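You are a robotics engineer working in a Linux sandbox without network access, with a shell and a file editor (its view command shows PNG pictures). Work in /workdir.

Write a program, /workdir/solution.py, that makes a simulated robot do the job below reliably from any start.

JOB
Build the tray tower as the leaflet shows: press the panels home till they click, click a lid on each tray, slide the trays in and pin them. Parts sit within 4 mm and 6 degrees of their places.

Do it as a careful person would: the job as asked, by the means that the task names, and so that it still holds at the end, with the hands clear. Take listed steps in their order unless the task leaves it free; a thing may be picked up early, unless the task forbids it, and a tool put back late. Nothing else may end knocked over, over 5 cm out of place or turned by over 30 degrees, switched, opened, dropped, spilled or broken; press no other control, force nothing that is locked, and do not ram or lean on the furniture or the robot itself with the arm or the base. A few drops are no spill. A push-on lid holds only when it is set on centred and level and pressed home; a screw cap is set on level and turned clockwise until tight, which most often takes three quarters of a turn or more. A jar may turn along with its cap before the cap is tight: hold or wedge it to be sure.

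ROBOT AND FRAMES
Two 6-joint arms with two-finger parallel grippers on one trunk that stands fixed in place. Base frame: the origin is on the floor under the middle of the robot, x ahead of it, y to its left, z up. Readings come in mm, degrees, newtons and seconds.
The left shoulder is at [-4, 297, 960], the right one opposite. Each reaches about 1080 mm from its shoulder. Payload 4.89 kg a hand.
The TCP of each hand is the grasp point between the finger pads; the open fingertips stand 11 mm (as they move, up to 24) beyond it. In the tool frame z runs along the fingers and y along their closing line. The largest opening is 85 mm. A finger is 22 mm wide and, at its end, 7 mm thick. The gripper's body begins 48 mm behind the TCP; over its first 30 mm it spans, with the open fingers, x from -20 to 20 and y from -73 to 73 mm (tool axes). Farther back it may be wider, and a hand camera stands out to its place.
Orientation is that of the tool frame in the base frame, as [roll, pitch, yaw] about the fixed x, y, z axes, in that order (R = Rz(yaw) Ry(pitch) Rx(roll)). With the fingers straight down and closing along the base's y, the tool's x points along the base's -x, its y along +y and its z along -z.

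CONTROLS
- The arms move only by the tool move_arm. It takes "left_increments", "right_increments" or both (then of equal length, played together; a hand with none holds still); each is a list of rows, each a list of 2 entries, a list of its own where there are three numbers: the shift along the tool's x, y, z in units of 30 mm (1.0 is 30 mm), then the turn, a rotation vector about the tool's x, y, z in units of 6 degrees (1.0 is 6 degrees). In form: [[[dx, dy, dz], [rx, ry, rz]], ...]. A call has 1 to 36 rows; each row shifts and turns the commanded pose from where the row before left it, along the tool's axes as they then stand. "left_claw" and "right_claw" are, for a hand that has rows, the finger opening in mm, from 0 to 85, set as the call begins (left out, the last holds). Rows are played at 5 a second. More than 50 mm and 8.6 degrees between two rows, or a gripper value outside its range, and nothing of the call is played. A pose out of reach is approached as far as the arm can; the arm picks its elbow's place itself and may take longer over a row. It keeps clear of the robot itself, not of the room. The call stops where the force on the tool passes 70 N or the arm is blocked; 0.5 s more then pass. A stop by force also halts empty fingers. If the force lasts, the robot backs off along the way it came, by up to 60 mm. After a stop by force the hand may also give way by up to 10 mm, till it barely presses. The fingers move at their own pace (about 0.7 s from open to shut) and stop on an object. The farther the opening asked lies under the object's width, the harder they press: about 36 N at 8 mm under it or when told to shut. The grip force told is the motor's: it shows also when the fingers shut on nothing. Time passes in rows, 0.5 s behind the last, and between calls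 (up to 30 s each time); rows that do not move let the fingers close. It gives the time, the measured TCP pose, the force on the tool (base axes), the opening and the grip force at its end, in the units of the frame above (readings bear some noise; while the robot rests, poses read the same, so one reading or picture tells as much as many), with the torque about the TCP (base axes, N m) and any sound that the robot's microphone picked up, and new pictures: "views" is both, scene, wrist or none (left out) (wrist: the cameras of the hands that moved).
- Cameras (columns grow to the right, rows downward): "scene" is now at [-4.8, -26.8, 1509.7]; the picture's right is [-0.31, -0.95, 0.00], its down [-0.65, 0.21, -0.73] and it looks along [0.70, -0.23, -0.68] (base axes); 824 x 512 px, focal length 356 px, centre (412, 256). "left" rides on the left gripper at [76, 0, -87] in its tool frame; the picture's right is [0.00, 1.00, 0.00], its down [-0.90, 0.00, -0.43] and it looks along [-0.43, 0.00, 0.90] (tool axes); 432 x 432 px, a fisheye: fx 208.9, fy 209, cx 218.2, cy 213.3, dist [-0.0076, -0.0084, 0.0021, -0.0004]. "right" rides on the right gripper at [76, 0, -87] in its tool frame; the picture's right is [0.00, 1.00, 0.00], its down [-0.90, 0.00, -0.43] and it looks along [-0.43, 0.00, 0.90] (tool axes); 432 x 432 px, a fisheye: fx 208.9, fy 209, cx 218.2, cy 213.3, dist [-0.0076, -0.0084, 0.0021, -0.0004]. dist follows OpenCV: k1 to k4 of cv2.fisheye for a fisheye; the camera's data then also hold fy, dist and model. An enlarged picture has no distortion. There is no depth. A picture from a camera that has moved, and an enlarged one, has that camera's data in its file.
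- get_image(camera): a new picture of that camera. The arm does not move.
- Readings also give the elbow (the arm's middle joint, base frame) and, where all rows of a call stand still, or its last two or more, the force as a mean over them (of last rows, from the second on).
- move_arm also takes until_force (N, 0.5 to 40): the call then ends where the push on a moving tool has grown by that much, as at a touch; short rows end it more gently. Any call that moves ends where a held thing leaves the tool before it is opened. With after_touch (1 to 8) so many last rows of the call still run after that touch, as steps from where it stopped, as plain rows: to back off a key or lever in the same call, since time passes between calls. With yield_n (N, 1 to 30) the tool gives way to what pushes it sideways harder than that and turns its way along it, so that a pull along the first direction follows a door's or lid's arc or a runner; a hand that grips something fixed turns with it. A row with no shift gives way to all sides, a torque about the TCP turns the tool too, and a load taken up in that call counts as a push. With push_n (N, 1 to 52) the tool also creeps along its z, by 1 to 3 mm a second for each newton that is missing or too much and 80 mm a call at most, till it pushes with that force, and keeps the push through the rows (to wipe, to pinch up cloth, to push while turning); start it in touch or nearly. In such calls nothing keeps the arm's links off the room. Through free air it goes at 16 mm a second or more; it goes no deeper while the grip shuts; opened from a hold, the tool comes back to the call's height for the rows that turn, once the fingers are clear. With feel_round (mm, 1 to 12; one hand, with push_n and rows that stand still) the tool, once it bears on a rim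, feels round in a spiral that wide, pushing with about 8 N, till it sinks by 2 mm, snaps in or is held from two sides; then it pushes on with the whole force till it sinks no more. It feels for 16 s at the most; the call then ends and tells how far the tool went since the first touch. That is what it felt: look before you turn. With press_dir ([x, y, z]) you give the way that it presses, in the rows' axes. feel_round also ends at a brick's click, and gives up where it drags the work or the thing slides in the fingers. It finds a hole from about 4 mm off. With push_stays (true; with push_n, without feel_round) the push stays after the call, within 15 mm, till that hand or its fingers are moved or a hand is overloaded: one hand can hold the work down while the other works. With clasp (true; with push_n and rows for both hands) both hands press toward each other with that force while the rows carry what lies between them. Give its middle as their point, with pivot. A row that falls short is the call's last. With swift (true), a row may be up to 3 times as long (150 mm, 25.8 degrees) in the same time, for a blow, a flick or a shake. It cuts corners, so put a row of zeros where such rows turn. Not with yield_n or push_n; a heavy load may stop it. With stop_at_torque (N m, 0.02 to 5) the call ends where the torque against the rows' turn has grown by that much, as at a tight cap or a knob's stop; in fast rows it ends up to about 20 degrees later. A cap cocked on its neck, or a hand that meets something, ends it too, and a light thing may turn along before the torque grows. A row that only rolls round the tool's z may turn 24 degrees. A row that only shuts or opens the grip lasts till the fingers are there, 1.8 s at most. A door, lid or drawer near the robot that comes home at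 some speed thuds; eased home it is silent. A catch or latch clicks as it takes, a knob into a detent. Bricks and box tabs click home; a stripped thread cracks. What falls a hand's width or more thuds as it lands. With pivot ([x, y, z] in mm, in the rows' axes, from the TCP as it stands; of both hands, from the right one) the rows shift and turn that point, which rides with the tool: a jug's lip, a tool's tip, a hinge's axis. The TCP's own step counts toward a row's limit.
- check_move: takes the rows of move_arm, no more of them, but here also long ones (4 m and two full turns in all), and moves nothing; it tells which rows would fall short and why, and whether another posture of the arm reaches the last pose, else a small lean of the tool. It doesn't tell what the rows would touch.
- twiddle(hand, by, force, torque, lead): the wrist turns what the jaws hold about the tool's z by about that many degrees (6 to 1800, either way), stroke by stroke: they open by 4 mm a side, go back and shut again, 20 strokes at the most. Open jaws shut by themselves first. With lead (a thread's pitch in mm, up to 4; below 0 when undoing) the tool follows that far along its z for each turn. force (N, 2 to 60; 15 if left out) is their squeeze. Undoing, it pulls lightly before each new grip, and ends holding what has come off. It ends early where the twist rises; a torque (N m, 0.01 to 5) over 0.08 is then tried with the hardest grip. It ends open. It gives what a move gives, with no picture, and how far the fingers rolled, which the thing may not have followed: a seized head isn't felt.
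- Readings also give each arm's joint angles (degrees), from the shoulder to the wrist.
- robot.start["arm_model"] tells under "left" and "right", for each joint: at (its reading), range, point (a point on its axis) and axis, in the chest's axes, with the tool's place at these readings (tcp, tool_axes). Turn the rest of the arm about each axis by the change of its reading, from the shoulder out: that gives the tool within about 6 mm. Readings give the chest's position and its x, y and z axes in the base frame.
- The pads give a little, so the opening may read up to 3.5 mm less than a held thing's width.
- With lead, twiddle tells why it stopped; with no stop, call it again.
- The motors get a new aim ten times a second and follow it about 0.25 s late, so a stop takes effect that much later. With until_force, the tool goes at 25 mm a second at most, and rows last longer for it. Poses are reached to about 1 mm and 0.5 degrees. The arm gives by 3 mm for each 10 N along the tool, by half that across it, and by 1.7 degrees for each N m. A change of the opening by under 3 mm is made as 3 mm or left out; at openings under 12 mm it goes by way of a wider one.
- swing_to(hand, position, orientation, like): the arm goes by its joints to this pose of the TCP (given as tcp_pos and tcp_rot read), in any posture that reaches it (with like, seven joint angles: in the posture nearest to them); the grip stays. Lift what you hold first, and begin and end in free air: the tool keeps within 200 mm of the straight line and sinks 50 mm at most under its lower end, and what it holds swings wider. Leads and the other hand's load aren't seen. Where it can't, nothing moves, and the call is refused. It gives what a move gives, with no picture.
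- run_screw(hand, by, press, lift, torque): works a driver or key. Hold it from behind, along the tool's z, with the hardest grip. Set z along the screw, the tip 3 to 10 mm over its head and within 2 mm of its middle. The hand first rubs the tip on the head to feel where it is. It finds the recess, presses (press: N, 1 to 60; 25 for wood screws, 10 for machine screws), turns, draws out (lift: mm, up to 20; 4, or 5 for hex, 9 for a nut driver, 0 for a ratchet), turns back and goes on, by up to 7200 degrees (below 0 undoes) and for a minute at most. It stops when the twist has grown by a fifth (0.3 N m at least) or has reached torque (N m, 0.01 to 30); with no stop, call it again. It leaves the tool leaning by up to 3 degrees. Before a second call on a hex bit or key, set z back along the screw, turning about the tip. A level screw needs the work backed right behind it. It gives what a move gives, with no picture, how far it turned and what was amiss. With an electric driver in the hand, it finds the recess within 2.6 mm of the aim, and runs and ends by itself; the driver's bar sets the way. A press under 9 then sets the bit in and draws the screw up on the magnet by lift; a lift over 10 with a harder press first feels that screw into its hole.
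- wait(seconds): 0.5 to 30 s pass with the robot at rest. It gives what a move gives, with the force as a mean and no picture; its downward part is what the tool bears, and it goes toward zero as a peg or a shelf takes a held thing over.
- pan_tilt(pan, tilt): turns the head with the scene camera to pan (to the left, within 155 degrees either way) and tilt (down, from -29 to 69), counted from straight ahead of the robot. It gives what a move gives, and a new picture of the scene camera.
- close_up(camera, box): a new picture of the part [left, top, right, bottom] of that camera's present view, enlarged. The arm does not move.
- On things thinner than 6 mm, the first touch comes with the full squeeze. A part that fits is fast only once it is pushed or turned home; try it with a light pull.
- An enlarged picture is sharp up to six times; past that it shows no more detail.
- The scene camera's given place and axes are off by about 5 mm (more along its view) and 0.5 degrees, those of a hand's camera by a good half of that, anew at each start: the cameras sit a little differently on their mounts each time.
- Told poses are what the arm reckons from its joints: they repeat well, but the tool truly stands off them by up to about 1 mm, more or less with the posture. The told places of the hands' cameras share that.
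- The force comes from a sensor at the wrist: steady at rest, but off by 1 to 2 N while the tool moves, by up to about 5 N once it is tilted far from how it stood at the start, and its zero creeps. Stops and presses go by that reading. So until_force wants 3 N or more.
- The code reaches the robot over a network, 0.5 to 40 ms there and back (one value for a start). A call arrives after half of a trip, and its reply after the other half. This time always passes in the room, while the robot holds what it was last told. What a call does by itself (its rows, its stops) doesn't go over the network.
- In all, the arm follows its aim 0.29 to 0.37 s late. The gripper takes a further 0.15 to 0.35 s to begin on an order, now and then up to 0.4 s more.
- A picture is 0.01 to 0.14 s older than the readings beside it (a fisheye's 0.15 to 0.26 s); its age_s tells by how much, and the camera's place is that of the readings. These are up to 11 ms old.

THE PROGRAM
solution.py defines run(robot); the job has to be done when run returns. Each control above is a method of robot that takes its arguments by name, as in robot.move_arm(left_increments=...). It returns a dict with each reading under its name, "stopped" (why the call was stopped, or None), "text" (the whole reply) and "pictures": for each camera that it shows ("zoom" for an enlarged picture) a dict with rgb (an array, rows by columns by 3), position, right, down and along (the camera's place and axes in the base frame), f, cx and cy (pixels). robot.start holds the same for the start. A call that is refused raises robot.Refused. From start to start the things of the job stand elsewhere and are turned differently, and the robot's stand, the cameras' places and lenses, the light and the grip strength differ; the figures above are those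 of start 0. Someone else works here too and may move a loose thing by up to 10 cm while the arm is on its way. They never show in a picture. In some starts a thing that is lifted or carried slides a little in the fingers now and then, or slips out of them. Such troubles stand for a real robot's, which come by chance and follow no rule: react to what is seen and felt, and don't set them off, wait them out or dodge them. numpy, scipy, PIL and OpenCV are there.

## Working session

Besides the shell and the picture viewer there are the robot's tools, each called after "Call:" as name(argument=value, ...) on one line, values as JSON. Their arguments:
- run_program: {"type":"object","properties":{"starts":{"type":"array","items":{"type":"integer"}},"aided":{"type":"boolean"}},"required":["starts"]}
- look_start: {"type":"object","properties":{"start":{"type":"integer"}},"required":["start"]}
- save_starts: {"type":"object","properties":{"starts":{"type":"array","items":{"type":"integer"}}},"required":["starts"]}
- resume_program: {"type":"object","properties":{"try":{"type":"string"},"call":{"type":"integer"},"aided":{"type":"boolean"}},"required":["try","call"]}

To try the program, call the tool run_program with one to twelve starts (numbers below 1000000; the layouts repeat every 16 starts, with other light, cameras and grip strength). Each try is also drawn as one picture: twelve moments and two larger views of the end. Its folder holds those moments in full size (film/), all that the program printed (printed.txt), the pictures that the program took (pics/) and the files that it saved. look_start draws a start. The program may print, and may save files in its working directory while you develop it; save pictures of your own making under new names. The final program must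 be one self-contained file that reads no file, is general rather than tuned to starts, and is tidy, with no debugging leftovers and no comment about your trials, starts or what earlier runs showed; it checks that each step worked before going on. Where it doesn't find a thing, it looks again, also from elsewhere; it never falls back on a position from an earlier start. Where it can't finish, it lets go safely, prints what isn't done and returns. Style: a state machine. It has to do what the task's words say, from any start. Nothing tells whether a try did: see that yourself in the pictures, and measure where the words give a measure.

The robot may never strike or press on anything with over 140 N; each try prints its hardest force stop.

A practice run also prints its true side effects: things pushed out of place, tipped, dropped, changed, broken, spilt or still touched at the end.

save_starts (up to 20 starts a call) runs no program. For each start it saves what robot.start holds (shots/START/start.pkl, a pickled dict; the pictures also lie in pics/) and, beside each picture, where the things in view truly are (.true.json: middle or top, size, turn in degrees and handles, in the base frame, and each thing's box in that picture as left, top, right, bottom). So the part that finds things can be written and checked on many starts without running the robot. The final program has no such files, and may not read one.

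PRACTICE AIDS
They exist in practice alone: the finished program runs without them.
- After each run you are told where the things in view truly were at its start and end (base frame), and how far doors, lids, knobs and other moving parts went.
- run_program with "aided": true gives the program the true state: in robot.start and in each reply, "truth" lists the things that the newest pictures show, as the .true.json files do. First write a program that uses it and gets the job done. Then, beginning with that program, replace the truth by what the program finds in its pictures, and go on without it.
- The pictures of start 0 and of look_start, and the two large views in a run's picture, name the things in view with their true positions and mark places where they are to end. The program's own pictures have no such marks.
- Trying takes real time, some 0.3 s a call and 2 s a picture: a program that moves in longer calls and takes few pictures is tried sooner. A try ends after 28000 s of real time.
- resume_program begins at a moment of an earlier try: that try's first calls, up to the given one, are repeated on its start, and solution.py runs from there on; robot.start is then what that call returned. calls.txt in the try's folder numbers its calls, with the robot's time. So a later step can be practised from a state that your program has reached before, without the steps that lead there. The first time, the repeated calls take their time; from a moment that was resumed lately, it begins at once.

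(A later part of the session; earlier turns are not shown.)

```bash
cd /workdir; cat src/h_eyes.py
```

```text
# ---------------------------------------------------------------- keeping track of things

SURE = 0.6           # the share of a part's edges that has to show where it is expected
EXACT = 1.5          # the doubt that a close look leaves at the most
HAND_DOUBT = 6.0
SCENE_DOUBT = 20.0
OVERVIEWS = [(yaw, pitch, distance) for distance in (340, 420) for pitch in (10, 25, 40, 55)
             for yaw in (0, 35, -35, 80, -80)]
FRONT_VIEWS = list(itertools.product((0, 25, -25, 60, -60), (18, 30, 42), (300, 350, 400)))


class Sight(Enum):
    THERE = auto()
    DOUBTFUL = auto()
    GONE = auto()
    HIDDEN = auto()


def verdict(fit):
    if fit.silhouette < 20:
        return Sight.HIDDEN
    return Sight.THERE if fit.match > SURE else Sight.DOUBTFUL if fit.match > 0.42 else Sight.GONE


class Eyes:
    """Finds the things with the three cameras and keeps their places up to date."""

    def __init__(self, link, room, parts, hands):
        self.link, self.room, self.hands = link, room, hands
        self.base = parts["base"]
        self.scene_lens = Picture(link.robot.start["pictures"]["scene"])
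        self.looks = Counter()   # by hand and spot

    def scene_picture(self, data):
        boxes = [box.placed(hand.place, 8) for hand in self.hands for box in gripper_boxes(hand.gap)]
        balls = np.vstack([hand.arm.solve(hand.place)[2] + (0, 0, 0, 8) for hand in self.hands])
        return Picture(data, EYE, boxes, balls)

    def work_area(self):
        """Points that span the part of the table that the arms can reach."""
        return apply(self.room.table.place, list(itertools.product(
            np.linspace(0, 560, 8), np.linspace(0, TABLE_SIZE[1], 10), (0, 130))))

    def find_table(self, data):
        self.scene_lens = picture = self.scene_picture(data)
        ahead = picture.frame[:3, 2]
        place, score = find_table([picture], np.degrees(np.arctan2(ahead[1], ahead[0])) + 15)
        fit = Fit(self.room.table.members(), place, picture, (16, 16, 4, 0.2, 0.2, 2))
        debug("table", score, fit.quality)
        if score < 0.6 or fit.quality < 0.35:
            raise Setback("the table is not in view")
        self.room.table.put(levelled(fit.place))
        self.room.table.doubt = SCENE_DOUBT

    def scan_scene(self):
        leaflet = apply(self.room.table.place, [(640, 250, 280), (640, 750, 280)])
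        data = self.link.picture("scene", self.scene_lens, np.vstack([self.work_area(), leaflet]))
        for thing in self.room.missing():
            self.find(thing, self.scene_picture(data), SCENE_DOUBT)

    def find(self, thing, picture, doubt):
        """Looks for the thing all over the table."""
        finder = Finder(picture, self.room.table.place, self.room.boxes(thing.family(), 2))
        place = finder.find(thing.members(), thing.last, swing=35 if thing.kind == "leaflet" else 180)
        debug("find", thing.name, None if place is None else (place[:2, 3], heading(place)))
        if place is not None:
            thing.put(place)
            thing.doubt = doubt

    def fit(self, thing, picture, play):
        return Fit(thing.members(), levelled(thing.place), picture, play, self.room.boxes(thing.family(), 1))

    def locate(self, thing, picture, reach=10.0, refine=True):
        """Measures a thing near where it is thought to stand. Keeps a result that is clearly new or, to refine, exact."""
        reach += thing.doubt
        fit = self.fit(thing, picture, (reach, reach, 1.5, 0.1, 0.1, 2 + reach / 3))
        debug("locate", thing.name, to_twist(inv(thing.place) @ fit.place)[[0, 1, 2, 5]], fit.quality, fit.agreement, fit.silhouette, fit.spread[[0, 1, 5]], fit=fit)
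        doubt = 3 * fit.spread[:2].max()
        moved = difference(thing.place, fit.place)[0] > doubt + thing.doubt + 2.5
        if verdict(fit) is Sight.THERE and (moved or (refine and doubt < max(thing.doubt, EXACT))):
            thing.put(fit.place)
            thing.doubt = doubt if doubt > EXACT else 0.0
        return verdict(fit)

    def see_load(self, hand, picture):
        """Measures how the held thing sits in the fingers, where it may have slid or tipped."""
        load = hand.load

        def attempt(slide, tilt, play):
            start = hand.place @ shift(z=slide) @ turn("y", tilt) @ load.offset
            return Fit(load.members(), start, picture, play, frame=hand.place)

        def evidence(fit):
            return fit.count * (3 * fit.agreement - 2)

        firm = attempt(0, 0, (1.5, 0.7, 1.5, 0.4, 1, 0.4))
        slid = max((attempt(slide, tilt, (5, 0.7, 6, 0.4, 8, 0.4)) for slide in (0, 11, -11) for tilt in (0, 13, -13)),
                   key=evidence)
        fit = slid if evidence(slid) > evidence(firm) + 0.15 * firm.count else firm
        debug("load", load.name, "slid" if fit is slid else "firm", to_twist(inv(hand.place) @ fit.place @ inv(load.offset)), fit.quality, firm.agreement, slid.agreement, fit.silhouette, fit=fit)
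        if verdict(fit) is Sight.THERE:
            load.put(inv(hand.place) @ fit.place, hand)
        return verdict(fit)

    def see_tray(self, tray, picture):
        """Measures how far a tray has gone into the tower."""
        fit = Fit(tray.members(), tray.place, picture, (1, 14, 0.5, 0.1, 0.3, 1), self.room.boxes(tray.family(), 0.5))
        debug("tray", tray.name, to_twist(inv(tray.place) @ fit.place), fit.quality, fit.agreement, fit.count, fit.spread[:3], fit=fit)
        if fit.count > 20 and fit.agreement > 0.5:
            tray.put(tray.offset @ shift(y=to_twist(inv(tray.place) @ fit.place)[1]), tray.parent)

    def tower_picture(self, hand):
        """A picture of the tower from above its front, where nothing in the hand hides it."""
        if not hand.face(apply(self.base.place, (0, -50, 30)), FRONT_VIEWS, heading(self.base.place) + 90):
            raise Setback(f"the {hand.name} camera gets no view of the tower's front")
        return hand.picture(apply(self.base.place, self.base.wire()))

    def tower_gives_way(self, hand):
        """Whether the tower shows farther back than it stood, as when a tray pushes it along."""
        base = self.base
        fit = Fit(base.members(), base.place @ shift(y=12), hand.picture(apply(base.place, base.wire())),
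                  (2, 18, 0.5, 0.1, 0.1, 2), self.room.boxes(base.family(), 1))
        debug("midway", "base", to_twist(inv(base.place) @ fit.place), fit.quality, fit.agreement, fit.count, fit.spread[:3], fit=fit)
        return fit.agreement > 0.5 and fit.spread[1] < 2 and to_twist(inv(base.place) @ fit.place)[1] > 12

    def look_over(self, hand, point):
        """Checks all that the hand's camera shows round a point, from a new side each time, and finds what is missing."""
        spot = hand.name, round(point[0] / 120), round(point[1] / 120)
        first = 3 * self.looks[spot] % len(OVERVIEWS)
        self.looks[spot] += 1
        if not hand.face(np.r_[point[:2], TABLE_HEIGHT], OVERVIEWS[first:] + OVERVIEWS[:first]):
            return
        picture = hand.picture()
        for thing in self.room.standing() + [self.room.table] if hand.calibrated else ():
            if thing.kind in ("leaflet", "table"):
                if thing.doubt:
                    self.locate(thing, picture, 0)
            elif picture.scale(thing.place[:3, 3]) > 0.38 and self.locate(thing, picture) is Sight.GONE:
                thing.go_missing()
        for thing in self.room.missing():
            self.find(thing, picture, HAND_DOUBT)

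    def calibrate(self, hand):
        """Works out how the hand's camera sits on its mount, from views of the base from all sides."""
        base, sights = self.base, []
        for yaw, pitch in ((0, 15), (0, 42), (80, 28), (-80, 28), (40, 20), (-40, 20), (120, 15), (-120, 15)):
            middle = apply(base.place, (0, 0, BASE_HEIGHT))
            views = [(yaw, pitch + more, distance) for distance in (250, 320) for more in (0, 12, -12)]
            if len(sights) < 5 and hand.face(middle, views):
                picture = hand.picture(apply(base.place, base.wire()))
                fit = self.fit(base, picture, (base.doubt + 8, base.doubt + 8, 5, 1, 1, 5))
                debug("cal", yaw, pitch, fit.quality, fit.count, fit=fit)
                if verdict(fit) is Sight.THERE:
                    sights.append((picture.told, inv(picture.told) @ fit.place @ shift(z=BASE_HEIGHT)))
                    base.put(levelled(fit.place))
                    base.doubt = HAND_DOUBT
        if len(sights) < 3:
            base.go_missing()
            raise Setback(f"the {hand.name} camera has too few views of the base")

        def misfit(values):
            seen = base.place @ flat(*values[6:]) @ shift(z=BASE_HEIGHT)
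            misses = [to_twist(inv(seen) @ camera @ from_twist(values[:6]) @ sight) / (0.3, 0.3, 0.3, 0.15, 0.15, 0.1)
                      for camera, sight in sights]
            return np.r_[np.ravel(misses), values[:6] / (3, 3, 3, 0.3, 0.3, 0.3), values[8]]

        solution = least_squares(misfit, np.zeros(10))
        debug("calibrated", hand.name, solution.x, np.abs(solution.fun).max())
        if np.abs(solution.fun).max() > 10:
            raise Setback(f"the {hand.name} camera's views of the base do not agree")
        hand.correction, hand.calibrated = from_twist(solution.x[:6]), True
        base.put(base.place @ flat(*solution.x[6:]))
        base.doubt = 0.0
```

```bash
cd /workdir; cat src/a_geometry.py src/b_parts.py
```

```text
"""Builds the tray tower: back, sides, top, four lidded trays and the locking pin.

Lengths are in mm, angles in degrees, forces in N. A pose is a 4 x 4 matrix.
"""
import copy
import itertools
from collections import Counter, namedtuple
from contextlib import contextmanager, suppress
from enum import Enum, auto
from functools import lru_cache

import cv2
import numpy as np
from scipy.optimize import least_squares
from scipy.spatial.distance import cdist
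from scipy.spatial.transform import Rotation

# ---------------------------------------------------------------- geometry

EYE = np.eye(4)
AXES = np.eye(3)


def pose(rotation=AXES, position=(0, 0, 0)):
    matrix = np.eye(4)
    matrix[:3, :3] = rotation
    matrix[:3, 3] = position
    return matrix


def shift(x=0.0, y=0.0, z=0.0):
    return pose(position=(x, y, z))


def turn(axis, degrees):
    c, s = np.cos(np.radians(degrees)), np.sin(np.radians(degrees))
    i, j = {"x": (1, 2), "y": (2, 0), "z": (0, 1)}[axis]
    matrix = np.eye(4)
    matrix[i, i] = matrix[j, j] = c
    matrix[j, i], matrix[i, j] = s, -s
    return matrix


inv = np.linalg.inv


def squared(matrix):
    """The same pose, rid of rounding errors."""
    return pose(Rotation.from_matrix(matrix[:3, :3]).as_matrix(), matrix[:3, 3])


def apply(matrix, points):
    return np.asarray(points, float) @ matrix[:3, :3].T + matrix[:3, 3]


def from_twist(twist):
    """The pose for three shifts and a rotation vector."""
    return pose(Rotation.from_rotvec(twist[3:], degrees=True).as_matrix(), twist[:3])


def to_twist(matrix):
    return np.r_[matrix[:3, 3], Rotation.from_matrix(matrix[:3, :3]).as_rotvec(degrees=True)]


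def difference(a, b):
    """The distance and the angle between two poses."""
    twist = to_twist(inv(a) @ b)
    return np.linalg.norm(twist[:3]), np.linalg.norm(twist[3:])


def heading(matrix):
    return np.degrees(np.arctan2(matrix[1, 0], matrix[0, 0]))


def slant(matrix):
    """How far a part's z axis is from the vertical."""
    return np.degrees(np.arccos(np.clip(matrix[2, 2], -1, 1)))


def flat(x, y, z, yaw):
    return shift(x, y, z) @ turn("z", yaw)


def wrap(degrees):
    return (degrees + 180) % 360 - 180


def unit(vectors):
    vectors = np.asarray(vectors, float)
    return vectors / np.maximum(np.linalg.norm(vectors, axis=-1, keepdims=True), 1e-9)


def dot(a, b):
    return np.sum(a * b, axis=-1)


def pointing(yaw, lean=0.0):
    """A tool turned so that its camera trails the heading yaw and its fingers lean ahead."""
    return turn("z", yaw) @ turn("y", 180 - lean)


class Box:
    def __init__(self, xs, ys, zs, frame=EYE):
        limits = np.sort(np.array([xs, ys, zs], float), axis=1)
        self.half = (limits[:, 1] - limits[:, 0]) / 2
        self.frame = frame @ pose(position=limits.mean(axis=1))

    def placed(self, frame, grow=0.0):
        box = copy.copy(self)
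        box.half, box.frame = self.half + grow, frame @ self.frame
        return box

    def wire(self, spacing):
        """Points along the twelve edges."""
        ticks = [np.linspace(-1, 1, max(2, int(np.ceil(2 * h / spacing)) + 1)) for h in self.half]
        grid = np.array(list(itertools.product(*ticks)))
        return apply(self.frame, grid[(np.abs(grid) == 1).sum(axis=1) >= 2] * self.half)


class Boxes:
    """Several boxes, stacked so that they can be tested all at once."""

    def __init__(self, boxes):
        boxes = list(boxes)
        frames = np.array([box.frame for box in boxes]).reshape(-1, 4, 4)
        self.axes, self.centres = frames[:, :3, :3], frames[:, :3, 3]
        self.halves = np.array([box.half for box in boxes]).reshape(-1, 3)
        self.extents = (np.abs(self.axes) @ self.halves[..., None])[..., 0]

    def near(self, groups, reach):
        """The pairs of a group of points and a box that may come within reach of each other."""
        columns = groups.transpose(0, 2, 1)
        low, high = columns.min(axis=2, initial=np.inf) - reach, columns.max(axis=2, initial=-np.inf) + reach
        return np.nonzero(np.all((self.centres - self.extents < high[:, None])
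                                 & (self.centres + self.extents > low[:, None]), axis=2))

    def clearance(self, groups, radii=0.0, reach=30.0):
        """For each group of points, the gap from balls round them to the nearest box, up to reach."""
        group, box = self.near(groups, reach + np.max(radii))
        local = self.axes[box].transpose(0, 2, 1) @ (groups[group] - self.centres[box, None]).transpose(0, 2, 1)
        over = np.abs(local) - self.halves[box, :, None]
        gaps = np.sqrt(np.sum(np.maximum(over, 0) ** 2, axis=1)) + np.minimum(over.max(axis=1), 0) - radii
        least = np.full(len(groups), reach)
        np.minimum.at(least, group, gaps.min(axis=1, initial=reach))
        return least

    def crossed(self, starts, ends):
        """Which of the straight lines run through any of the boxes."""
        hit = np.zeros(starts.shape[:-1], bool)
        for i in self.near(np.vstack([starts.reshape(-1, 3), ends.reshape(-1, 3)])[None], 0)[1]:
            start, way = (starts - self.centres[i]) @ self.axes[i], (ends - starts) @ self.axes[i]
            way = np.where(np.abs(way) < 1e-9, 1e-9, way)
            middle, half = -start / way, self.halves[i] / np.abs(way)
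            hit |= np.maximum((middle - half).max(axis=-1), 0) < np.minimum((middle + half).min(axis=-1), 1)
        return hit


# ---------------------------------------------------------------- the parts

UP = AXES[2]
TINTS = {  # weights on the contrasts in R, G and B that tell a part from what lies round it; the stronger of them counts
    "white": [(0.0, 0.3, 0.7)], "wood": [(0.5, 0.6, -0.1)], "black": [(-0.4, -0.3, -0.3)],
    "grey": [(-2.0, 0.0, 2.0), (-0.2, -0.2, -0.2)], "steel": [(0.0, 0.3, 0.7), (-0.4, -0.3, -0.3)],
    "teal": [(-1.0, 0.7, 0.3)], "purple": [(0.3, -1.2, 0.9)], "green": [(-0.8, 1.1, -0.3)],
    "yellow": [(0.5, 0.5, -1.0)], "red": [(1.0, -0.7, -0.3)], "blue": [(-0.8, 0.0, 0.8)],
    "brown": [(2.0, 0.0, -2.0), (-0.4, -0.3, -0.3)],
}


class Shape:
    """A part's solid boxes, and points on those of its edges that show in pictures."""

    def __init__(self):
        self.boxes = []
        self.coloured = []
        self.rows = []

    def solid(self, box, tint=None):
        self.boxes.append(box)
        if tint:
            self.coloured.append((box, tint))

    def point(self, place, tangent, face_a, face_b, tint, outline_only=False, bulge=0.0):
        self.rows.append(np.r_[place, unit(tangent), face_a, face_b, TINTS[tint][0], TINTS[tint][-1],
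                               outline_only, bulge])

    def edge(self, start, end, face_a, face_b, tint, outline_only=False, bulge=0.0, spacing=2.5):
        start, end = np.array(start, float), np.array(end, float)
        count = max(2, int(np.linalg.norm(end - start) / spacing))
        for share in (np.arange(count) + 0.5) / count:
            self.point(start + share * (end - start), end - start, face_a, face_b, tint, outline_only, bulge)

    def rectangle(self, xs, ys, z, tint, trim=0.7, face=UP, sense=1, **options):
        """The rim of a level face; sense -1 makes it the rim of a hole."""
        for side in (0, 1):
            out = (2 * side - 1) * sense
            self.edge((xs[side], ys[0] + trim, z), (xs[side], ys[1] - trim, z), face, (out, 0, 0), tint, **options)
            self.edge((xs[0] + trim, ys[side], z), (xs[1] - trim, ys[side], z), face, (0, out, 0), tint, **options)

    def block(self, xs, ys, zs, tint, radius=0.0, outline_only=False):
        """A solid box whose upright corners may be rounded."""
        self.solid(Box(xs, ys, zs), tint)
        self.rectangle(xs, ys, zs[1], tint, radius + 0.7, outline_only=outline_only)
        if tint != "wood":   # shaded wood looks like the table
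            self.rectangle(xs, ys, zs[0], tint, radius + 0.7, face=-UP, outline_only=True)
        if not radius:
            for i, j in itertools.product((0, 1), repeat=2):
                self.edge((xs[i], ys[j], zs[0] + 0.7), (xs[i], ys[j], zs[1] - 0.7),
                          (2 * i - 1, 0, 0), (0, 2 * j - 1, 0), tint, outline_only)

    def circle(self, centre, radius, tint, face=UP, sense=1, painted=False, count=16, **options):
        for angle in np.linspace(0, 2 * np.pi, count, endpoint=False):
            out = np.array([np.cos(angle), np.sin(angle), 0])
            side = 0.01 * out - face if painted else sense * out
            self.point(np.array(centre) + radius * out, np.cross(UP, out), face, side, tint, **options)

    def rod(self, radius, zs, tint, spacing):
        """An upright cylinder. Its outline lies wherever its side turns away from the camera."""
        self.solid(Box(around(0, 0.7 * radius), around(0, 0.7 * radius), zs), tint)
        for bulge in (radius, -radius):
            self.edge((0, 0, zs[0] + 2), (0, 0, zs[1] - 2), UP, UP, tint, bulge=bulge, spacing=spacing)

    def done(self):
        table = np.array(self.rows)
        self.points, self.tangents, self.face_a, self.face_b = np.split(table[:, :12], 4, axis=1)
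        self.tints = table[:, 12:18].reshape(-1, 2, 3)
        self.outline_only, self.bulge = table[:, 18] > 0, table[:, 19]
        self.wire = np.vstack([box.wire(max(12, box.half.max() / 10)) for box in self.boxes])
        return self


def around(middle, half):
    return middle - half, middle + half


BASE_HEIGHT = 18.0
PANEL_HEIGHT = 132.0     # between the shoulders
FOOT_TAB = 11.5
HEAD_TAB = 7.5
PANEL_X = 31.0
PIN_Y = -52.0
TRAY_HOLE_Y = -62.5
TRAY_HEIGHT = 14.0
LID_LIP = 3.8
LID_PLATE = 6.0
LID_HEIGHT = 14.5
TOP_PLATE = 8.0
TOP_HEIGHT = 28.0
RAILS = (4.0, 36.0, 68.0, 100.0)   # their upper faces, over the base
PIN_LENGTH = 140.0
PIN_HEAD = 16.0
TABLE_HEIGHT = 740.0
TABLE_SIZE = (790.0, 833.0)   # front to back, wall to left edge


def base_shape():
    """Origin under its middle; the trays enter from -y, the purple side stands at +x."""
    shape = Shape()
    shape.block((-60, 60), (-80, 80), (0, BASE_HEIGHT), "white", radius=10)
    for xs, ys in ((around(0, 20.4), around(58.5, 3.4)), (around(PANEL_X, 3.4), around(10, 30.4)),
                   (around(-PANEL_X, 3.4), around(-15, 12.4)), (around(-PANEL_X, 3.4), around(35, 12.4))):
        shape.rectangle(xs, ys, BASE_HEIGHT - 0.8, "white", sense=-1)
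    shape.circle((47, 10, BASE_HEIGHT), 5, "purple", painted=True)
    shape.circle((-47, 10, BASE_HEIGHT), 5, "teal", painted=True)
    return shape.done()


def panel_shape(half_width, tint, tabs, rail_side=0):
    """Origin in the middle of the lower shoulder; x runs through the panel."""
    shape = Shape()
    shape.block((-3, 3), (-half_width, half_width), (0, PANEL_HEIGHT), tint)
    shape.solid(Box((-3, 3), (-15, 15), (PANEL_HEIGHT, PANEL_HEIGHT + HEAD_TAB)))
    for ys in tabs:
        shape.solid(Box((-3, 3), ys, (-FOOT_TAB, 0)))
    for side in (1, -1):   # a held panel is seen edge on, where only the edges across it tell how it sits
        for y, z, half, face in ((half_width, 0, 2.2, -UP), (half_width, PANEL_HEIGHT, 2.2, UP), (15, PANEL_HEIGHT, 2, UP),
                                 (13, PANEL_HEIGHT + HEAD_TAB, 0.6, UP)):
            shape.edge((-half, side * y, z), (half, side * y, z), face, (0, side, 0), tint, spacing=half / 4)
    for rail in RAILS if rail_side else ():
        shape.block(sorted((3 * rail_side, 8 * rail_side)), (4 - half_width, half_width), (rail - 4, rail), tint,
                    outline_only=True)
    return shape.done()


def top_shape():
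    """Origin on its underside, midway between the side slots."""
    shape = Shape()
    shape.block((-41.7, 41.7), (-44.8, 53.8), (0, TOP_PLATE), "white", radius=4)
    for xs, ys in ((around(0, 15.4), around(48.5, 3.4)), (around(PANEL_X, 3.4), around(0, 15.4)),
                   (around(-PANEL_X, 3.4), around(0, 15.4))):
        shape.rectangle(xs, ys, TOP_PLATE, "white", sense=-1)
    shape.solid(Box((-7, 7), (-22, 22), (TOP_PLATE, TOP_HEIGHT)))
    return shape.done()


def tray_shape(tint):
    """Origin under the middle of its body; the handle points to -y."""
    shape = Shape()
    shape.block((-27, 27), (-44, 44), (0, TRAY_HEIGHT), tint, radius=4, outline_only=True)
    shape.block((-13, 13), (-74, -44), (0, TRAY_HEIGHT), tint, outline_only=True)
    shape.edge((-12, -74, TRAY_HEIGHT), (12, -74, TRAY_HEIGHT), UP, (0, -1, 0), tint)
    shape.circle((0, TRAY_HOLE_Y, TRAY_HEIGHT - 1.5), 4.5, tint, sense=-1)
    return shape.done()


def lid_shape():
    """Origin under its middle."""
    shape = Shape()
    shape.block((-27, 27), (-44, 44), (LID_LIP, LID_PLATE), "white", radius=4, outline_only=True)
    shape.solid(Box((-24, 24), (-41, 41), (0, LID_LIP)))
    shape.solid(Box((-6, 6), (-18, 18), (LID_PLATE, LID_HEIGHT)))
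    return shape.done()


def rack_shape():
    shape = Shape()
    shape.block((-110, 110), (-55, 55), (0, 18), "wood", radius=6)
    return shape.done()


def pin_block_shape():
    shape = Shape()
    shape.block((-30, 30), (-30, 30), (0, 45), "wood", radius=5)
    return shape.done()


def pin_shape():
    """Origin at its tip."""
    shape = Shape()
    shape.rod(3, (0, PIN_LENGTH - PIN_HEAD), "steel", spacing=5)
    shape.rod(9, (PIN_LENGTH - PIN_HEAD, PIN_LENGTH), "black", spacing=1.5)
    shape.circle((0, 0, 0.5), 2.5, "steel", face=-UP, count=32, outline_only=True)
    shape.circle((0, 0, PIN_LENGTH - PIN_HEAD), 9, "black", face=-UP, count=24, outline_only=True)
    shape.circle((0, 0, PIN_LENGTH - 1), 8.5, "black", count=24, outline_only=True)
    return shape.done()


def leaflet_shape():
    """Origin in the middle of its foot; it leans back toward +x."""
    shape = Shape()
    board = turn("y", -60.5)
    shape.solid(Box((0, 301), (-210, 210), (-6, 0), board))
    shape.coloured += [(Box((4, 40), (-210, 210), (0, 2)), "white"), (Box((-30, -4), (-210, 210), (0, 2)), "brown"),
                       (Box((-4, 24), (-290, -226), (0, 2)), "brown")]
    shape.solid(Box((0, 160), (-210, 210), (0, 4)))
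    corners = apply(board, [(0, -210, 0), (301, -210, 0), (301, 210, 0), (0, 210, 0)])
    for start, end in zip(corners, np.roll(corners, -1, axis=0)):
        out = unit(np.cross(end - start, board[:3, 2]))
        shape.edge(start, end, board[:3, 2], 0.01 * out - board[:3, 2], "white", spacing=8)
    return shape.done()


def table_shape():
    """Origin on its top, at the front corner by the wall; x runs to the back, y to the left."""
    shape = Shape()
    depth, width = TABLE_SIZE
    shape.solid(Box((0, depth), (0, width), (-25, -1)))
    shape.edge((0, 0, 0), (depth, 0, 0), UP, (0, -0.01, -1), "brown", spacing=8)
    shape.edge((0, width, 0), (depth, width, 0), UP, (0, 0.01, -1), "brown", spacing=8)
    shape.edge((0, 0, 0), (0, width, 0), UP, (-0.01, 0, -1), "white", spacing=8)
    return shape.done()


TRAYS = ("green", "yellow", "red", "blue")   # from the bottom up, as in the leaflet
PANELS = ("back", "purple", "teal")
SHAPES = {
    "base": base_shape(), "top": top_shape(), "lid": lid_shape(), "rack": rack_shape(),
    "block": pin_block_shape(), "pin": pin_shape(), "leaflet": leaflet_shape(), "table": table_shape(),
    "back": panel_shape(34, "grey", [(-20, 20)]),
    "purple": panel_shape(45, "purple", [(-30, 30)], rail_side=-1),
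    "teal": panel_shape(45, "teal", [(-37, -13), (13, 37)], rail_side=1),
    **{colour: tray_shape(colour) for colour in TRAYS},
}
IN_HOLDER = {"back": flat(0, 0, 18, 90), "purple": shift(85, 0, 18), "teal": shift(-85, 0, 18), "pin": shift(z=5)}
ON_TRAY = shift(z=TRAY_HEIGHT - LID_LIP)
IN_TOWER = {
    "back": flat(0, 58.5, BASE_HEIGHT, 90),
    "purple": flat(PANEL_X, 10, BASE_HEIGHT, 0),
    "teal": flat(-PANEL_X, 10, BASE_HEIGHT, 0),
    "top": shift(0, 10, BASE_HEIGHT + PANEL_HEIGHT),
    "pin": shift(0, PIN_Y, BASE_HEIGHT + RAILS[-1] + TRAY_HEIGHT + PIN_HEAD - PIN_LENGTH),
    **{colour: shift(0, PIN_Y - TRAY_HOLE_Y, BASE_HEIGHT + rail) for colour, rail in zip(TRAYS, RAILS)},
}
```

```bash
cd /workdir; cat src/c_vision.py src/e_survey.py
```

```text
# ---------------------------------------------------------------- pictures and edge fitting

class Picture:
    """One picture with its camera, and the boxes and balls of the robot that block its view."""

    def __init__(self, data, correction=EYE, boxes=(), balls=None):
        self.rgb = np.asarray(data["rgb"], np.float32)
        axes = np.array([data["right"], data["down"], data["along"]], float).T
        self.told = pose(Rotation.from_matrix(axes).as_matrix(), data["position"])
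        self.frame = self.told @ correction
        self.focal = np.array([data["f"], data.get("fy", data["f"])])
        self.middle = np.array([data["cx"], data["cy"]]) - 0.5
        self.bend = data["dist"] if data.get("model") == "fisheye" else None
        self.boxes = list(boxes)
        self.balls = np.zeros((0, 4)) if balls is None else balls

    @property
    def eye(self):
        return self.frame[:3, 3]

    def project(self, points):
        local = (np.asarray(points, float) - self.eye) @ self.frame[:3, :3]
        if self.bend is None:
            return self.middle + self.focal * local[..., :2] / np.maximum(local[..., 2:], 1e-3)
        off = np.maximum(np.hypot(local[..., 0], local[..., 1]), 1e-9)
        angle = np.arctan2(off, local[..., 2])
        angle = angle * (1 + sum(k * angle ** (2 * i + 2) for i, k in enumerate(self.bend)))
        return self.middle + self.focal * local[..., :2] * (angle / off)[..., None]

    def inside(self, pixels, border=2):
        size = np.array(self.rgb.shape[1::-1])
        within = np.all((pixels >= border) & (pixels <= size - 1 - border), axis=-1)
        if self.bend is not None:
            within &= np.linalg.norm(pixels - self.middle, axis=-1) < 1.1 * self.focal[0]
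        return within

    def hidden(self, points, boxes=()):
        covered = Boxes(itertools.chain(self.boxes, boxes)).crossed(points, self.eye)
        ways = unit(points - self.eye)
        for ball in self.balls:
            to_ball = ball[:3] - self.eye
            along = ways @ to_ball
            covered |= (along > 0) & (to_ball @ to_ball - along ** 2 < ball[3] ** 2)
        return covered

    def sample(self, pixels):
        pixels = np.clip(pixels, -10, 5000).astype(np.float32)
        return cv2.remap(self.rgb, pixels[..., 0], pixels[..., 1], cv2.INTER_LINEAR, borderMode=cv2.BORDER_REPLICATE)

    def scale(self, point):
        """Pixels per mm at a point."""
        across = unit(np.cross(point - self.eye, self.frame[:3, 1]))
        return np.linalg.norm(self.project(point + across) - self.project(point))


class Trace:
    """How strong an edge the picture shows across each visible edge point of a placed shape.

    joined are the boxes of the shapes that move with it; blockers are all others.
    """

    def __init__(self, shape, place, picture, joined, blockers, reach, frame):
        points = apply(place, shape.points)
        to_eye = unit(picture.eye - points)
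        tangents, face_a, face_b = (ways @ place[:3, :3].T for ways in (shape.tangents, shape.face_a, shape.face_b))
        across = unit(np.cross(tangents, to_eye))
        bulge = shape.bulge[:, None]
        points = points + bulge * across
        face_a = np.where(bulge != 0, unit(bulge * across + to_eye), face_a)
        face_b = np.where(bulge != 0, unit(bulge * across - to_eye), face_b)
        sees_a, sees_b = dot(face_a, to_eye) > 0, dot(face_b, to_eye) > 0
        pixels = picture.project(points)
        across *= np.sign(dot(across, face_a + face_b))[:, None]
        own = Boxes(box.placed(place) for box in shape.boxes)
        beside = points + 0.8 * across
        outline = (sees_a ^ sees_b) & ~own.crossed(beside - 300 * to_eye, beside + 300 * to_eye)
        keep = np.where(shape.outline_only, outline, sees_a | sees_b) & picture.inside(pixels, 4)
        keep &= ~own.crossed(points + 0.05 * across + 3 * to_eye, picture.eye)
        keep[keep] = ~picture.hidden((points + 0.5 * to_eye)[keep], joined + blockers)
        self.outline = outline[keep]
        self.silhouette = self.outline & ~Boxes(joined).crossed(beside[keep], (beside - 300 * to_eye)[keep])
        self.reach, self.count = reach, int(keep.sum())
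        if not self.count:
            return
        points, pixels = points[keep], pixels[keep]
        along = unit(picture.project(points + tangents[keep]) - pixels)
        normal = along[:, ::-1] * (1, -1)
        normal *= -np.sign(dot(picture.project(points + across[keep]) - pixels, normal))[:, None]
        self.pixels, self.normal = pixels, normal
        self.slopes = np.stack([dot(picture.project(apply(frame @ from_twist(0.01 * step) @ inv(frame), points))
                                    - pixels, normal) / 0.01 for step in np.eye(6)], axis=1)
        steps = np.arange(-reach - 2, reach + 3)
        line = pixels[:, None] + steps[None, :, None] * normal[:, None]
        colours = sum(picture.sample(line + side * along[:, None]) for side in (-1.5, -0.5, 0.5, 1.5)) / 4
        self.change = colours[:, 2:] - colours[:, :-2]
        level = cv2.blur(colours, (9, 1), borderType=cv2.BORDER_REPLICATE)[:, 1:-1]
        contrast = self.change / ((level + level.mean(axis=-1, keepdims=True)) / 2 + 10)
        tinted = (contrast @ shape.tints[keep].transpose(0, 2, 1)).max(axis=-1)
        self.strength = np.where(self.outline[:, None], np.maximum(tinted, 0), np.abs(contrast.mean(axis=-1)))

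    def votes(self, twists, slack):
        """The mean edge strength that each of the small moves would meet."""
        strength = np.minimum(self.strength / 0.35, 1).astype(np.float32)
        strength = cv2.GaussianBlur(cv2.dilate(strength, np.ones((1, 2 * slack + 1))), (0, 1), 0.5 * slack + 0.5)
        rows = np.arange(self.count)[::max(1, self.count // 150)]
        offsets = np.rint(twists @ self.slopes[rows].T).astype(int) + self.reach + 1
        return strength[rows, np.clip(offsets, 0, strength.shape[1] - 1)].mean(axis=1)

    def offsets(self):
        """For each point, the pixels to its edge and how clear that edge is."""
        inner = self.strength[:, 1:-1]
        peaks = (inner >= self.strength[:, :-2]) & (inner >= self.strength[:, 2:])
        steps = np.arange(-self.reach, self.reach + 1)
        best = np.argmax(inner * peaks / (1 + (steps / (0.7 * self.reach)) ** 2), axis=1)
        rows = np.arange(self.count)
        clear = inner[rows, best] * peaks[rows, best]
        near = self.change[rows[:, None], best[:, None] + np.arange(3)]
        before, middle, after = dot(near, unit(near[:, 1])[:, None]).T
        fine = np.clip(0.5 * (after - before) / np.maximum(2 * middle - before - after, 1e-3), -1, 1)
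        return steps[best] + fine, np.clip((clear - 0.04) / 0.1, 0, 1)


class Fit:
    """Moves a shape, or several joined ones, until its edges lie on those in a picture.

    The moves are shifts along and turns about the axes of frame. play gives for each of the six how far it
    may be off; the whole play is searched first. quality is the share of the silhouette that is then found,
    agreement the share of all edges, and spread tells how exact each of the six values is.
    """

    def __init__(self, members, place, picture, play, blockers=(), frame=None):
        self.members, self.place, self.picture, self.blockers = members, place, picture, list(blockers)
        self.play = np.array(play, float)
        self.mount = EYE if frame is None else inv(place) @ frame
        self.grain = max(1.0, picture.scale(place[:3, 3]) / 2.5)   # pixels within which a shape is true
        self.quality, self.agreement, self.count, self.silhouette = 0.0, 0.0, 0, 0
        self.spread = np.full(6, np.inf)
        for share in (1, 0.25):
            if self.search(share * self.play) < 3 * self.grain:
                break
        self.refine()

    @property
    def match(self):
        return (self.quality + self.agreement) / 2

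    def traces(self, reach):
        boxes = [[box.placed(self.place @ offset) for box in shape.boxes] for shape, offset in self.members]
        found = [Trace(shape, self.place @ offset, self.picture, sum(boxes[:i] + boxes[i + 1:], []), self.blockers,
                       reach, self.place @ self.mount) for i, (shape, offset) in enumerate(self.members)]
        return [trace for trace in found if trace.count]

    def move(self, twist):
        self.place = self.place @ self.mount @ from_twist(twist) @ inv(self.mount)

    def search(self, play):
        """Takes the best of a grid of moves. Returns the grid's step in pixels."""
        traces = self.traces(1)
        if not traces:
            return 0.0
        sweep = np.percentile(np.abs(np.vstack([trace.slopes for trace in traces])), 90, axis=0) * play
        wide = np.argsort(-sweep)[:3]
        step = max(1.5, sweep[wide].max() / 10)
        ticks = [np.linspace(-1, 1, 2 * int(sweep[i] / step) + 1) * play[i]
                 if i in wide and sweep[i] > step else [0.0] for i in range(6)]
        twists = np.stack(np.meshgrid(*ticks), axis=-1).reshape(-1, 6)
        traces = self.traces(int(min(120, 1.5 * sweep[wide].max() + 4)))
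        votes = sum(trace.count * trace.votes(twists, int(step / 2)) for trace in traces)
        votes *= 1 - 0.03 * np.sum((twists / play) ** 2, axis=1)
        self.move(twists[np.argmax(votes)])
        return step

    def refine(self):
        start = self.place
        for reach in (5, 3, 2, 2):
            traces = self.traces(round(reach * self.grain))
            self.count = sum(trace.count for trace in traces)
            if self.count < 8:
                return
            offsets, clear = np.hstack([trace.offsets() for trace in traces])
            offsets, slopes = offsets / self.grain, np.vstack([trace.slopes for trace in traces]) / self.grain
            moved = to_twist(inv(start @ self.mount) @ self.place @ self.mount)
            twist = np.zeros(6)
            for width in (1.0, 0.5, 0.3, 0.25, 0.25):
                weights = clear / (1 + ((offsets - slopes @ twist) / (width * reach)) ** 2) ** 2
                normal = slopes.T @ (slopes * weights[:, None]) + np.diag(self.play ** -2)
                twist = np.linalg.solve(normal, slopes.T @ (weights * offsets) - moved / self.play ** 2)
            self.move(twist)
        good = (np.abs(offsets - slopes @ twist) < 1.2) & (clear > 0.5)
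        silhouette = np.hstack([trace.silhouette for trace in traces])
        self.silhouette = int(silhouette.sum())
        self.quality = good[silhouette].sum() / max(self.silhouette, 1)
        self.agreement = good.mean()
        self.spread = np.sqrt(np.diag(np.linalg.inv(normal)))


# ---------------------------------------------------------------- finding things

COLOURS = {  # against the table, as logs: red over green, blue over green, brightness; the play in hue and in brightness
    "white": (-0.13, 0.13, 0.65, 0.14, 0.38), "wood": (-0.03, -0.08, 0.36, 0.08, 0.25),
    "grey": (-0.17, 0.20, -0.15, 0.12, 0.40), "black": (-0.10, 0.11, -1.10, 0.30, 0.55),
    "steel": (-0.13, 0.13, 0.10, 0.14, 0.70), "teal": (-0.88, 0.13, -0.50, 0.35, 0.80),
    "purple": (0.30, 0.80, -0.20, 0.38, 0.80), "green": (-1.03, -0.42, -0.40, 0.38, 0.80),
    "yellow": (0.06, -1.20, 0.00, 0.70, 0.80), "red": (1.18, 0.24, -0.60, 0.60, 0.80),
    "blue": (-0.58, 0.87, -0.30, 0.45, 0.80), "brown": (0.00, 0.00, -0.10, 0.09, 0.35),
}


def levelled(place):
    return flat(place[0, 3], place[1, 3], TABLE_HEIGHT, heading(place))


def grounded(place, eye):
    """The pose moved along the line of sight until it stands on the table."""
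    way = place[:3, 3] - eye
    return levelled(shift(*(way * (TABLE_HEIGHT - place[2, 3]) / way[2])) @ place)


class Plan:
    """A picture redrawn as a level plane seen from above: rows run along the frame's x, columns along its y."""

    def __init__(self, picture, frame, xs, ys, step, blockers=()):
        self.frame, self.step = frame @ shift(xs[0], ys[0]), step
        grid = np.stack(np.meshgrid(np.arange(0, xs[1] - xs[0], step), np.arange(0, ys[1] - ys[0], step), [0.0],
                                    indexing="ij"), axis=-1)[:, :, 0]
        points = apply(self.frame, grid)
        pixels = picture.project(points)
        self.logs = np.log(picture.sample(pixels) + 10)
        hidden = picture.hidden(points[::3, ::3], blockers).repeat(3, 0).repeat(3, 1)[:len(grid), :grid.shape[1]]
        self.seen = picture.inside(pixels) & ~hidden

    def place(self, row, column, yaw):
        return self.frame @ flat(row * self.step, column * self.step, 0, yaw)


def find_table(pictures, facing):
    """The table's frame: origin at its front corner by the wall, x to the back, y to the left."""
    step = 5.0
    depth, width = (int(size / step) for size in TABLE_SIZE)
    plans = [Plan(picture, flat(0, 0, TABLE_HEIGHT, facing), (-400, 1900), (-1150, 1150), step) for picture in pictures]
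    middle = (plans[0].seen.shape[1] / 2, plans[0].seen.shape[0] / 2)

    def attempt(yaw):
        warp = cv2.getRotationMatrix2D(middle, -yaw, 1)
        sides = []
        for axis, length in ((0, width), (1, depth)):
            clear = 0
            for plan in plans:
                logs = cv2.warpAffine(plan.logs, warp, plan.seen.shape[::-1])
                seen = cv2.warpAffine(plan.seen.astype(np.float32), warp, plan.seen.shape[::-1]) > 0.99
                change = np.roll(logs, -1, axis) - np.roll(logs, 1, axis)
                change = np.clip(change, -0.25, 0.25) * (np.roll(seen, -1, axis) & np.roll(seen, 1, axis))[..., None]
                mean = cv2.blur(change, (length, 1) if axis == 0 else (1, length), anchor=(0, 0), borderType=cv2.BORDER_CONSTANT)
                clear = clear + np.stack([mean.mean(axis=-1), 2 * (mean[..., 2] - mean[..., 0])])
            sides.append(np.sqrt(np.abs(clear)) * np.sign(clear))
        across, along = sides
        score = (across[0, :-depth, :-width] + np.abs(across[0, depth:, :-width]) / 2
                 - along[0, :-depth, :-width] + along[1, :-depth, width:])
        row, column = np.unravel_index(np.argmax(score), score.shape)
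        x, y = cv2.invertAffineTransform(warp) @ (column, row, 1)
        return score[row, column], yaw, plans[0].place(y, x, yaw)

    _, rough, _ = max((attempt(yaw) for yaw in np.arange(-44, 45, 2.0)), key=lambda found: found[0])
    score, _, frame = max((attempt(rough + yaw) for yaw in np.arange(-1, 1.1, 0.5)), key=lambda found: found[0])
    return frame, score


class Finder:
    """Looks all over the table in one picture: first for a part's colours, then for its edges."""

    STEP = 4.0

    def __init__(self, picture, table, blockers):
        self.picture, self.table, self.blockers = picture, table, blockers
        self.plans = {}
        plan = self.plan(0)
        front = slice(0, len(plan.seen) * 3 // 5)
        bare = plan.logs[front][plan.seen[front]]
        self.ground = np.median(bare, axis=0) if len(bare) else np.zeros(3)

    def plan(self, height):
        if height not in self.plans:
            self.plans[height] = Plan(self.picture, self.table @ shift(z=height), (0, TABLE_SIZE[0]),
                                      (0, TABLE_SIZE[1]), self.STEP, self.blockers)
        return self.plans[height]

    def likeness(self, colour, height):
        """How much each spot at a height looks like the colour, and whether it is in view."""
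        plan = self.plan(height)
        red, green, blue = np.moveaxis(plan.logs - self.ground, -1, 0)
        reddish, bluish, bright, hue_play, bright_play = COLOURS[colour]
        off = (((red - green - reddish) ** 2 + (blue - green - bluish) ** 2) / hue_play ** 2
               + ((red + green + blue) / 3 - bright) ** 2 / bright_play ** 2)
        return np.dstack([plan.seen / (1 + off ** 3), plan.seen]).astype(np.float32)

    def sections(self, members):
        """Level cuts through the coloured boxes, as masks round the origin, by colour and height."""
        cuts = []
        for shape, offset in members:
            for box, colour in shape.coloured:
                corners = box.placed(offset).wire(1000)
                low, high = corners.min(axis=0), corners.max(axis=0)
                if np.prod(high[:2] - low[:2]) > 100 and min(box.half) > 0.9:
                    shares = (0.5,) if high[2] - low[2] < 60 else (0.3, 0.8)
                    cuts += [(4 * round((low[2] + share * (high[2] - low[2])) / 4), colour, low[:2], high[:2])
                             for share in shares]
        half = int(max(np.linalg.norm(np.maximum(-low, high)) for _, _, low, high in cuts) / self.STEP) + 6
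        ticks = self.STEP * np.arange(-half, half + 1)
        masks = {}
        for height, colour, low, high in sorted(cuts, key=lambda cut: cut[0]):
            rows, columns = (np.clip(np.minimum(ticks - low[i], high[i] - ticks) / self.STEP + 0.5, 0, 1) for i in (0, 1))
            mask = np.outer(rows, columns).astype(np.float32)
            for key in masks:
                if key[0] != colour:
                    masks[key] *= 1 - mask
            masks[colour, height] = np.maximum(masks.get((colour, height), 0), mask)
        return masks

    def guesses(self, members, count, swing):
        """The poses at which the colours fit best, each with its score."""
        masks = self.sections(members)
        areas = {key: mask.sum() for key, mask in masks.items()}
        main = max(areas, key=areas.get)
        whole = np.maximum.reduce(list(masks.values()))
        ring = cv2.dilate(whole, np.ones((9, 9))) - cv2.dilate(whole, np.ones((5, 5)))
        weights = {key: np.sqrt(area) for key, area in areas.items() if area > 3}
        terms = [(self.likeness(*key), masks[key], weight / sum(weights.values())) for key, weight in weights.items()]
        terms.append((self.likeness(*main), ring, -0.7))
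        yaws = np.arange(-swing, swing, 10 if len(whole) < 80 else 5)
        scores = np.zeros((len(yaws),) + self.plan(0).seen.shape, np.float32)
        for score, yaw in zip(scores, yaws):
            warp = cv2.getRotationMatrix2D(((len(whole) - 1) / 2,) * 2, float(yaw), 1)
            for likeness, mask, weight in terms:
                sums = cv2.filter2D(likeness, -1, cv2.warpAffine(mask / mask.sum(), warp, mask.shape),
                                    borderType=cv2.BORDER_CONSTANT)
                score += weight * sums[..., 0] / np.maximum(sums[..., 1], 0.7)
        for _ in range(count):
            index, row, column = np.unravel_index(np.argmax(scores), scores.shape)
            yield scores[index, row, column], self.plan(0).place(row, column, yaws[index])
            scores[np.abs(wrap(yaws - yaws[index])) < 35, max(row - 7, 0):row + 8, max(column - 7, 0):column + 9] = -1

    def find(self, members, last=None, count=4, swing=180):
        """The pose at which the shapes stand on the table, or None. last is where they stood before."""
        length = np.ptp(members[0][0].wire, axis=0)
        tries = [(score, place, (14, max(14, length[1] / 10), 4, 0.3, 0.3, 9))
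                 for score, place in self.guesses(members, count, swing) if score > 0.3]
        if last is not None and len(members) > 2:
            tries += [(0.3, shift(x, y) @ last @ turn("z", yaw), (26, 26, 3, 0.3, 0.3, 14))
                      for x, y, yaw in itertools.product(range(-90, 91, 45), range(-90, 91, 45), (0, 25, -25))]
        best, best_mark = None, 0.0
        for score, place, play in tries:
            if Boxes(self.blockers).clearance(place[None, None, :3, 3])[0] < 10:
                continue
            fit = Fit(members, place, self.picture, play, self.blockers)
            mark = 2 * fit.match + score
            if fit.match > 0.65 and fit.silhouette > 30 and mark > best_mark:
                best, best_mark = grounded(fit.place, self.picture.eye), mark
        return best
```

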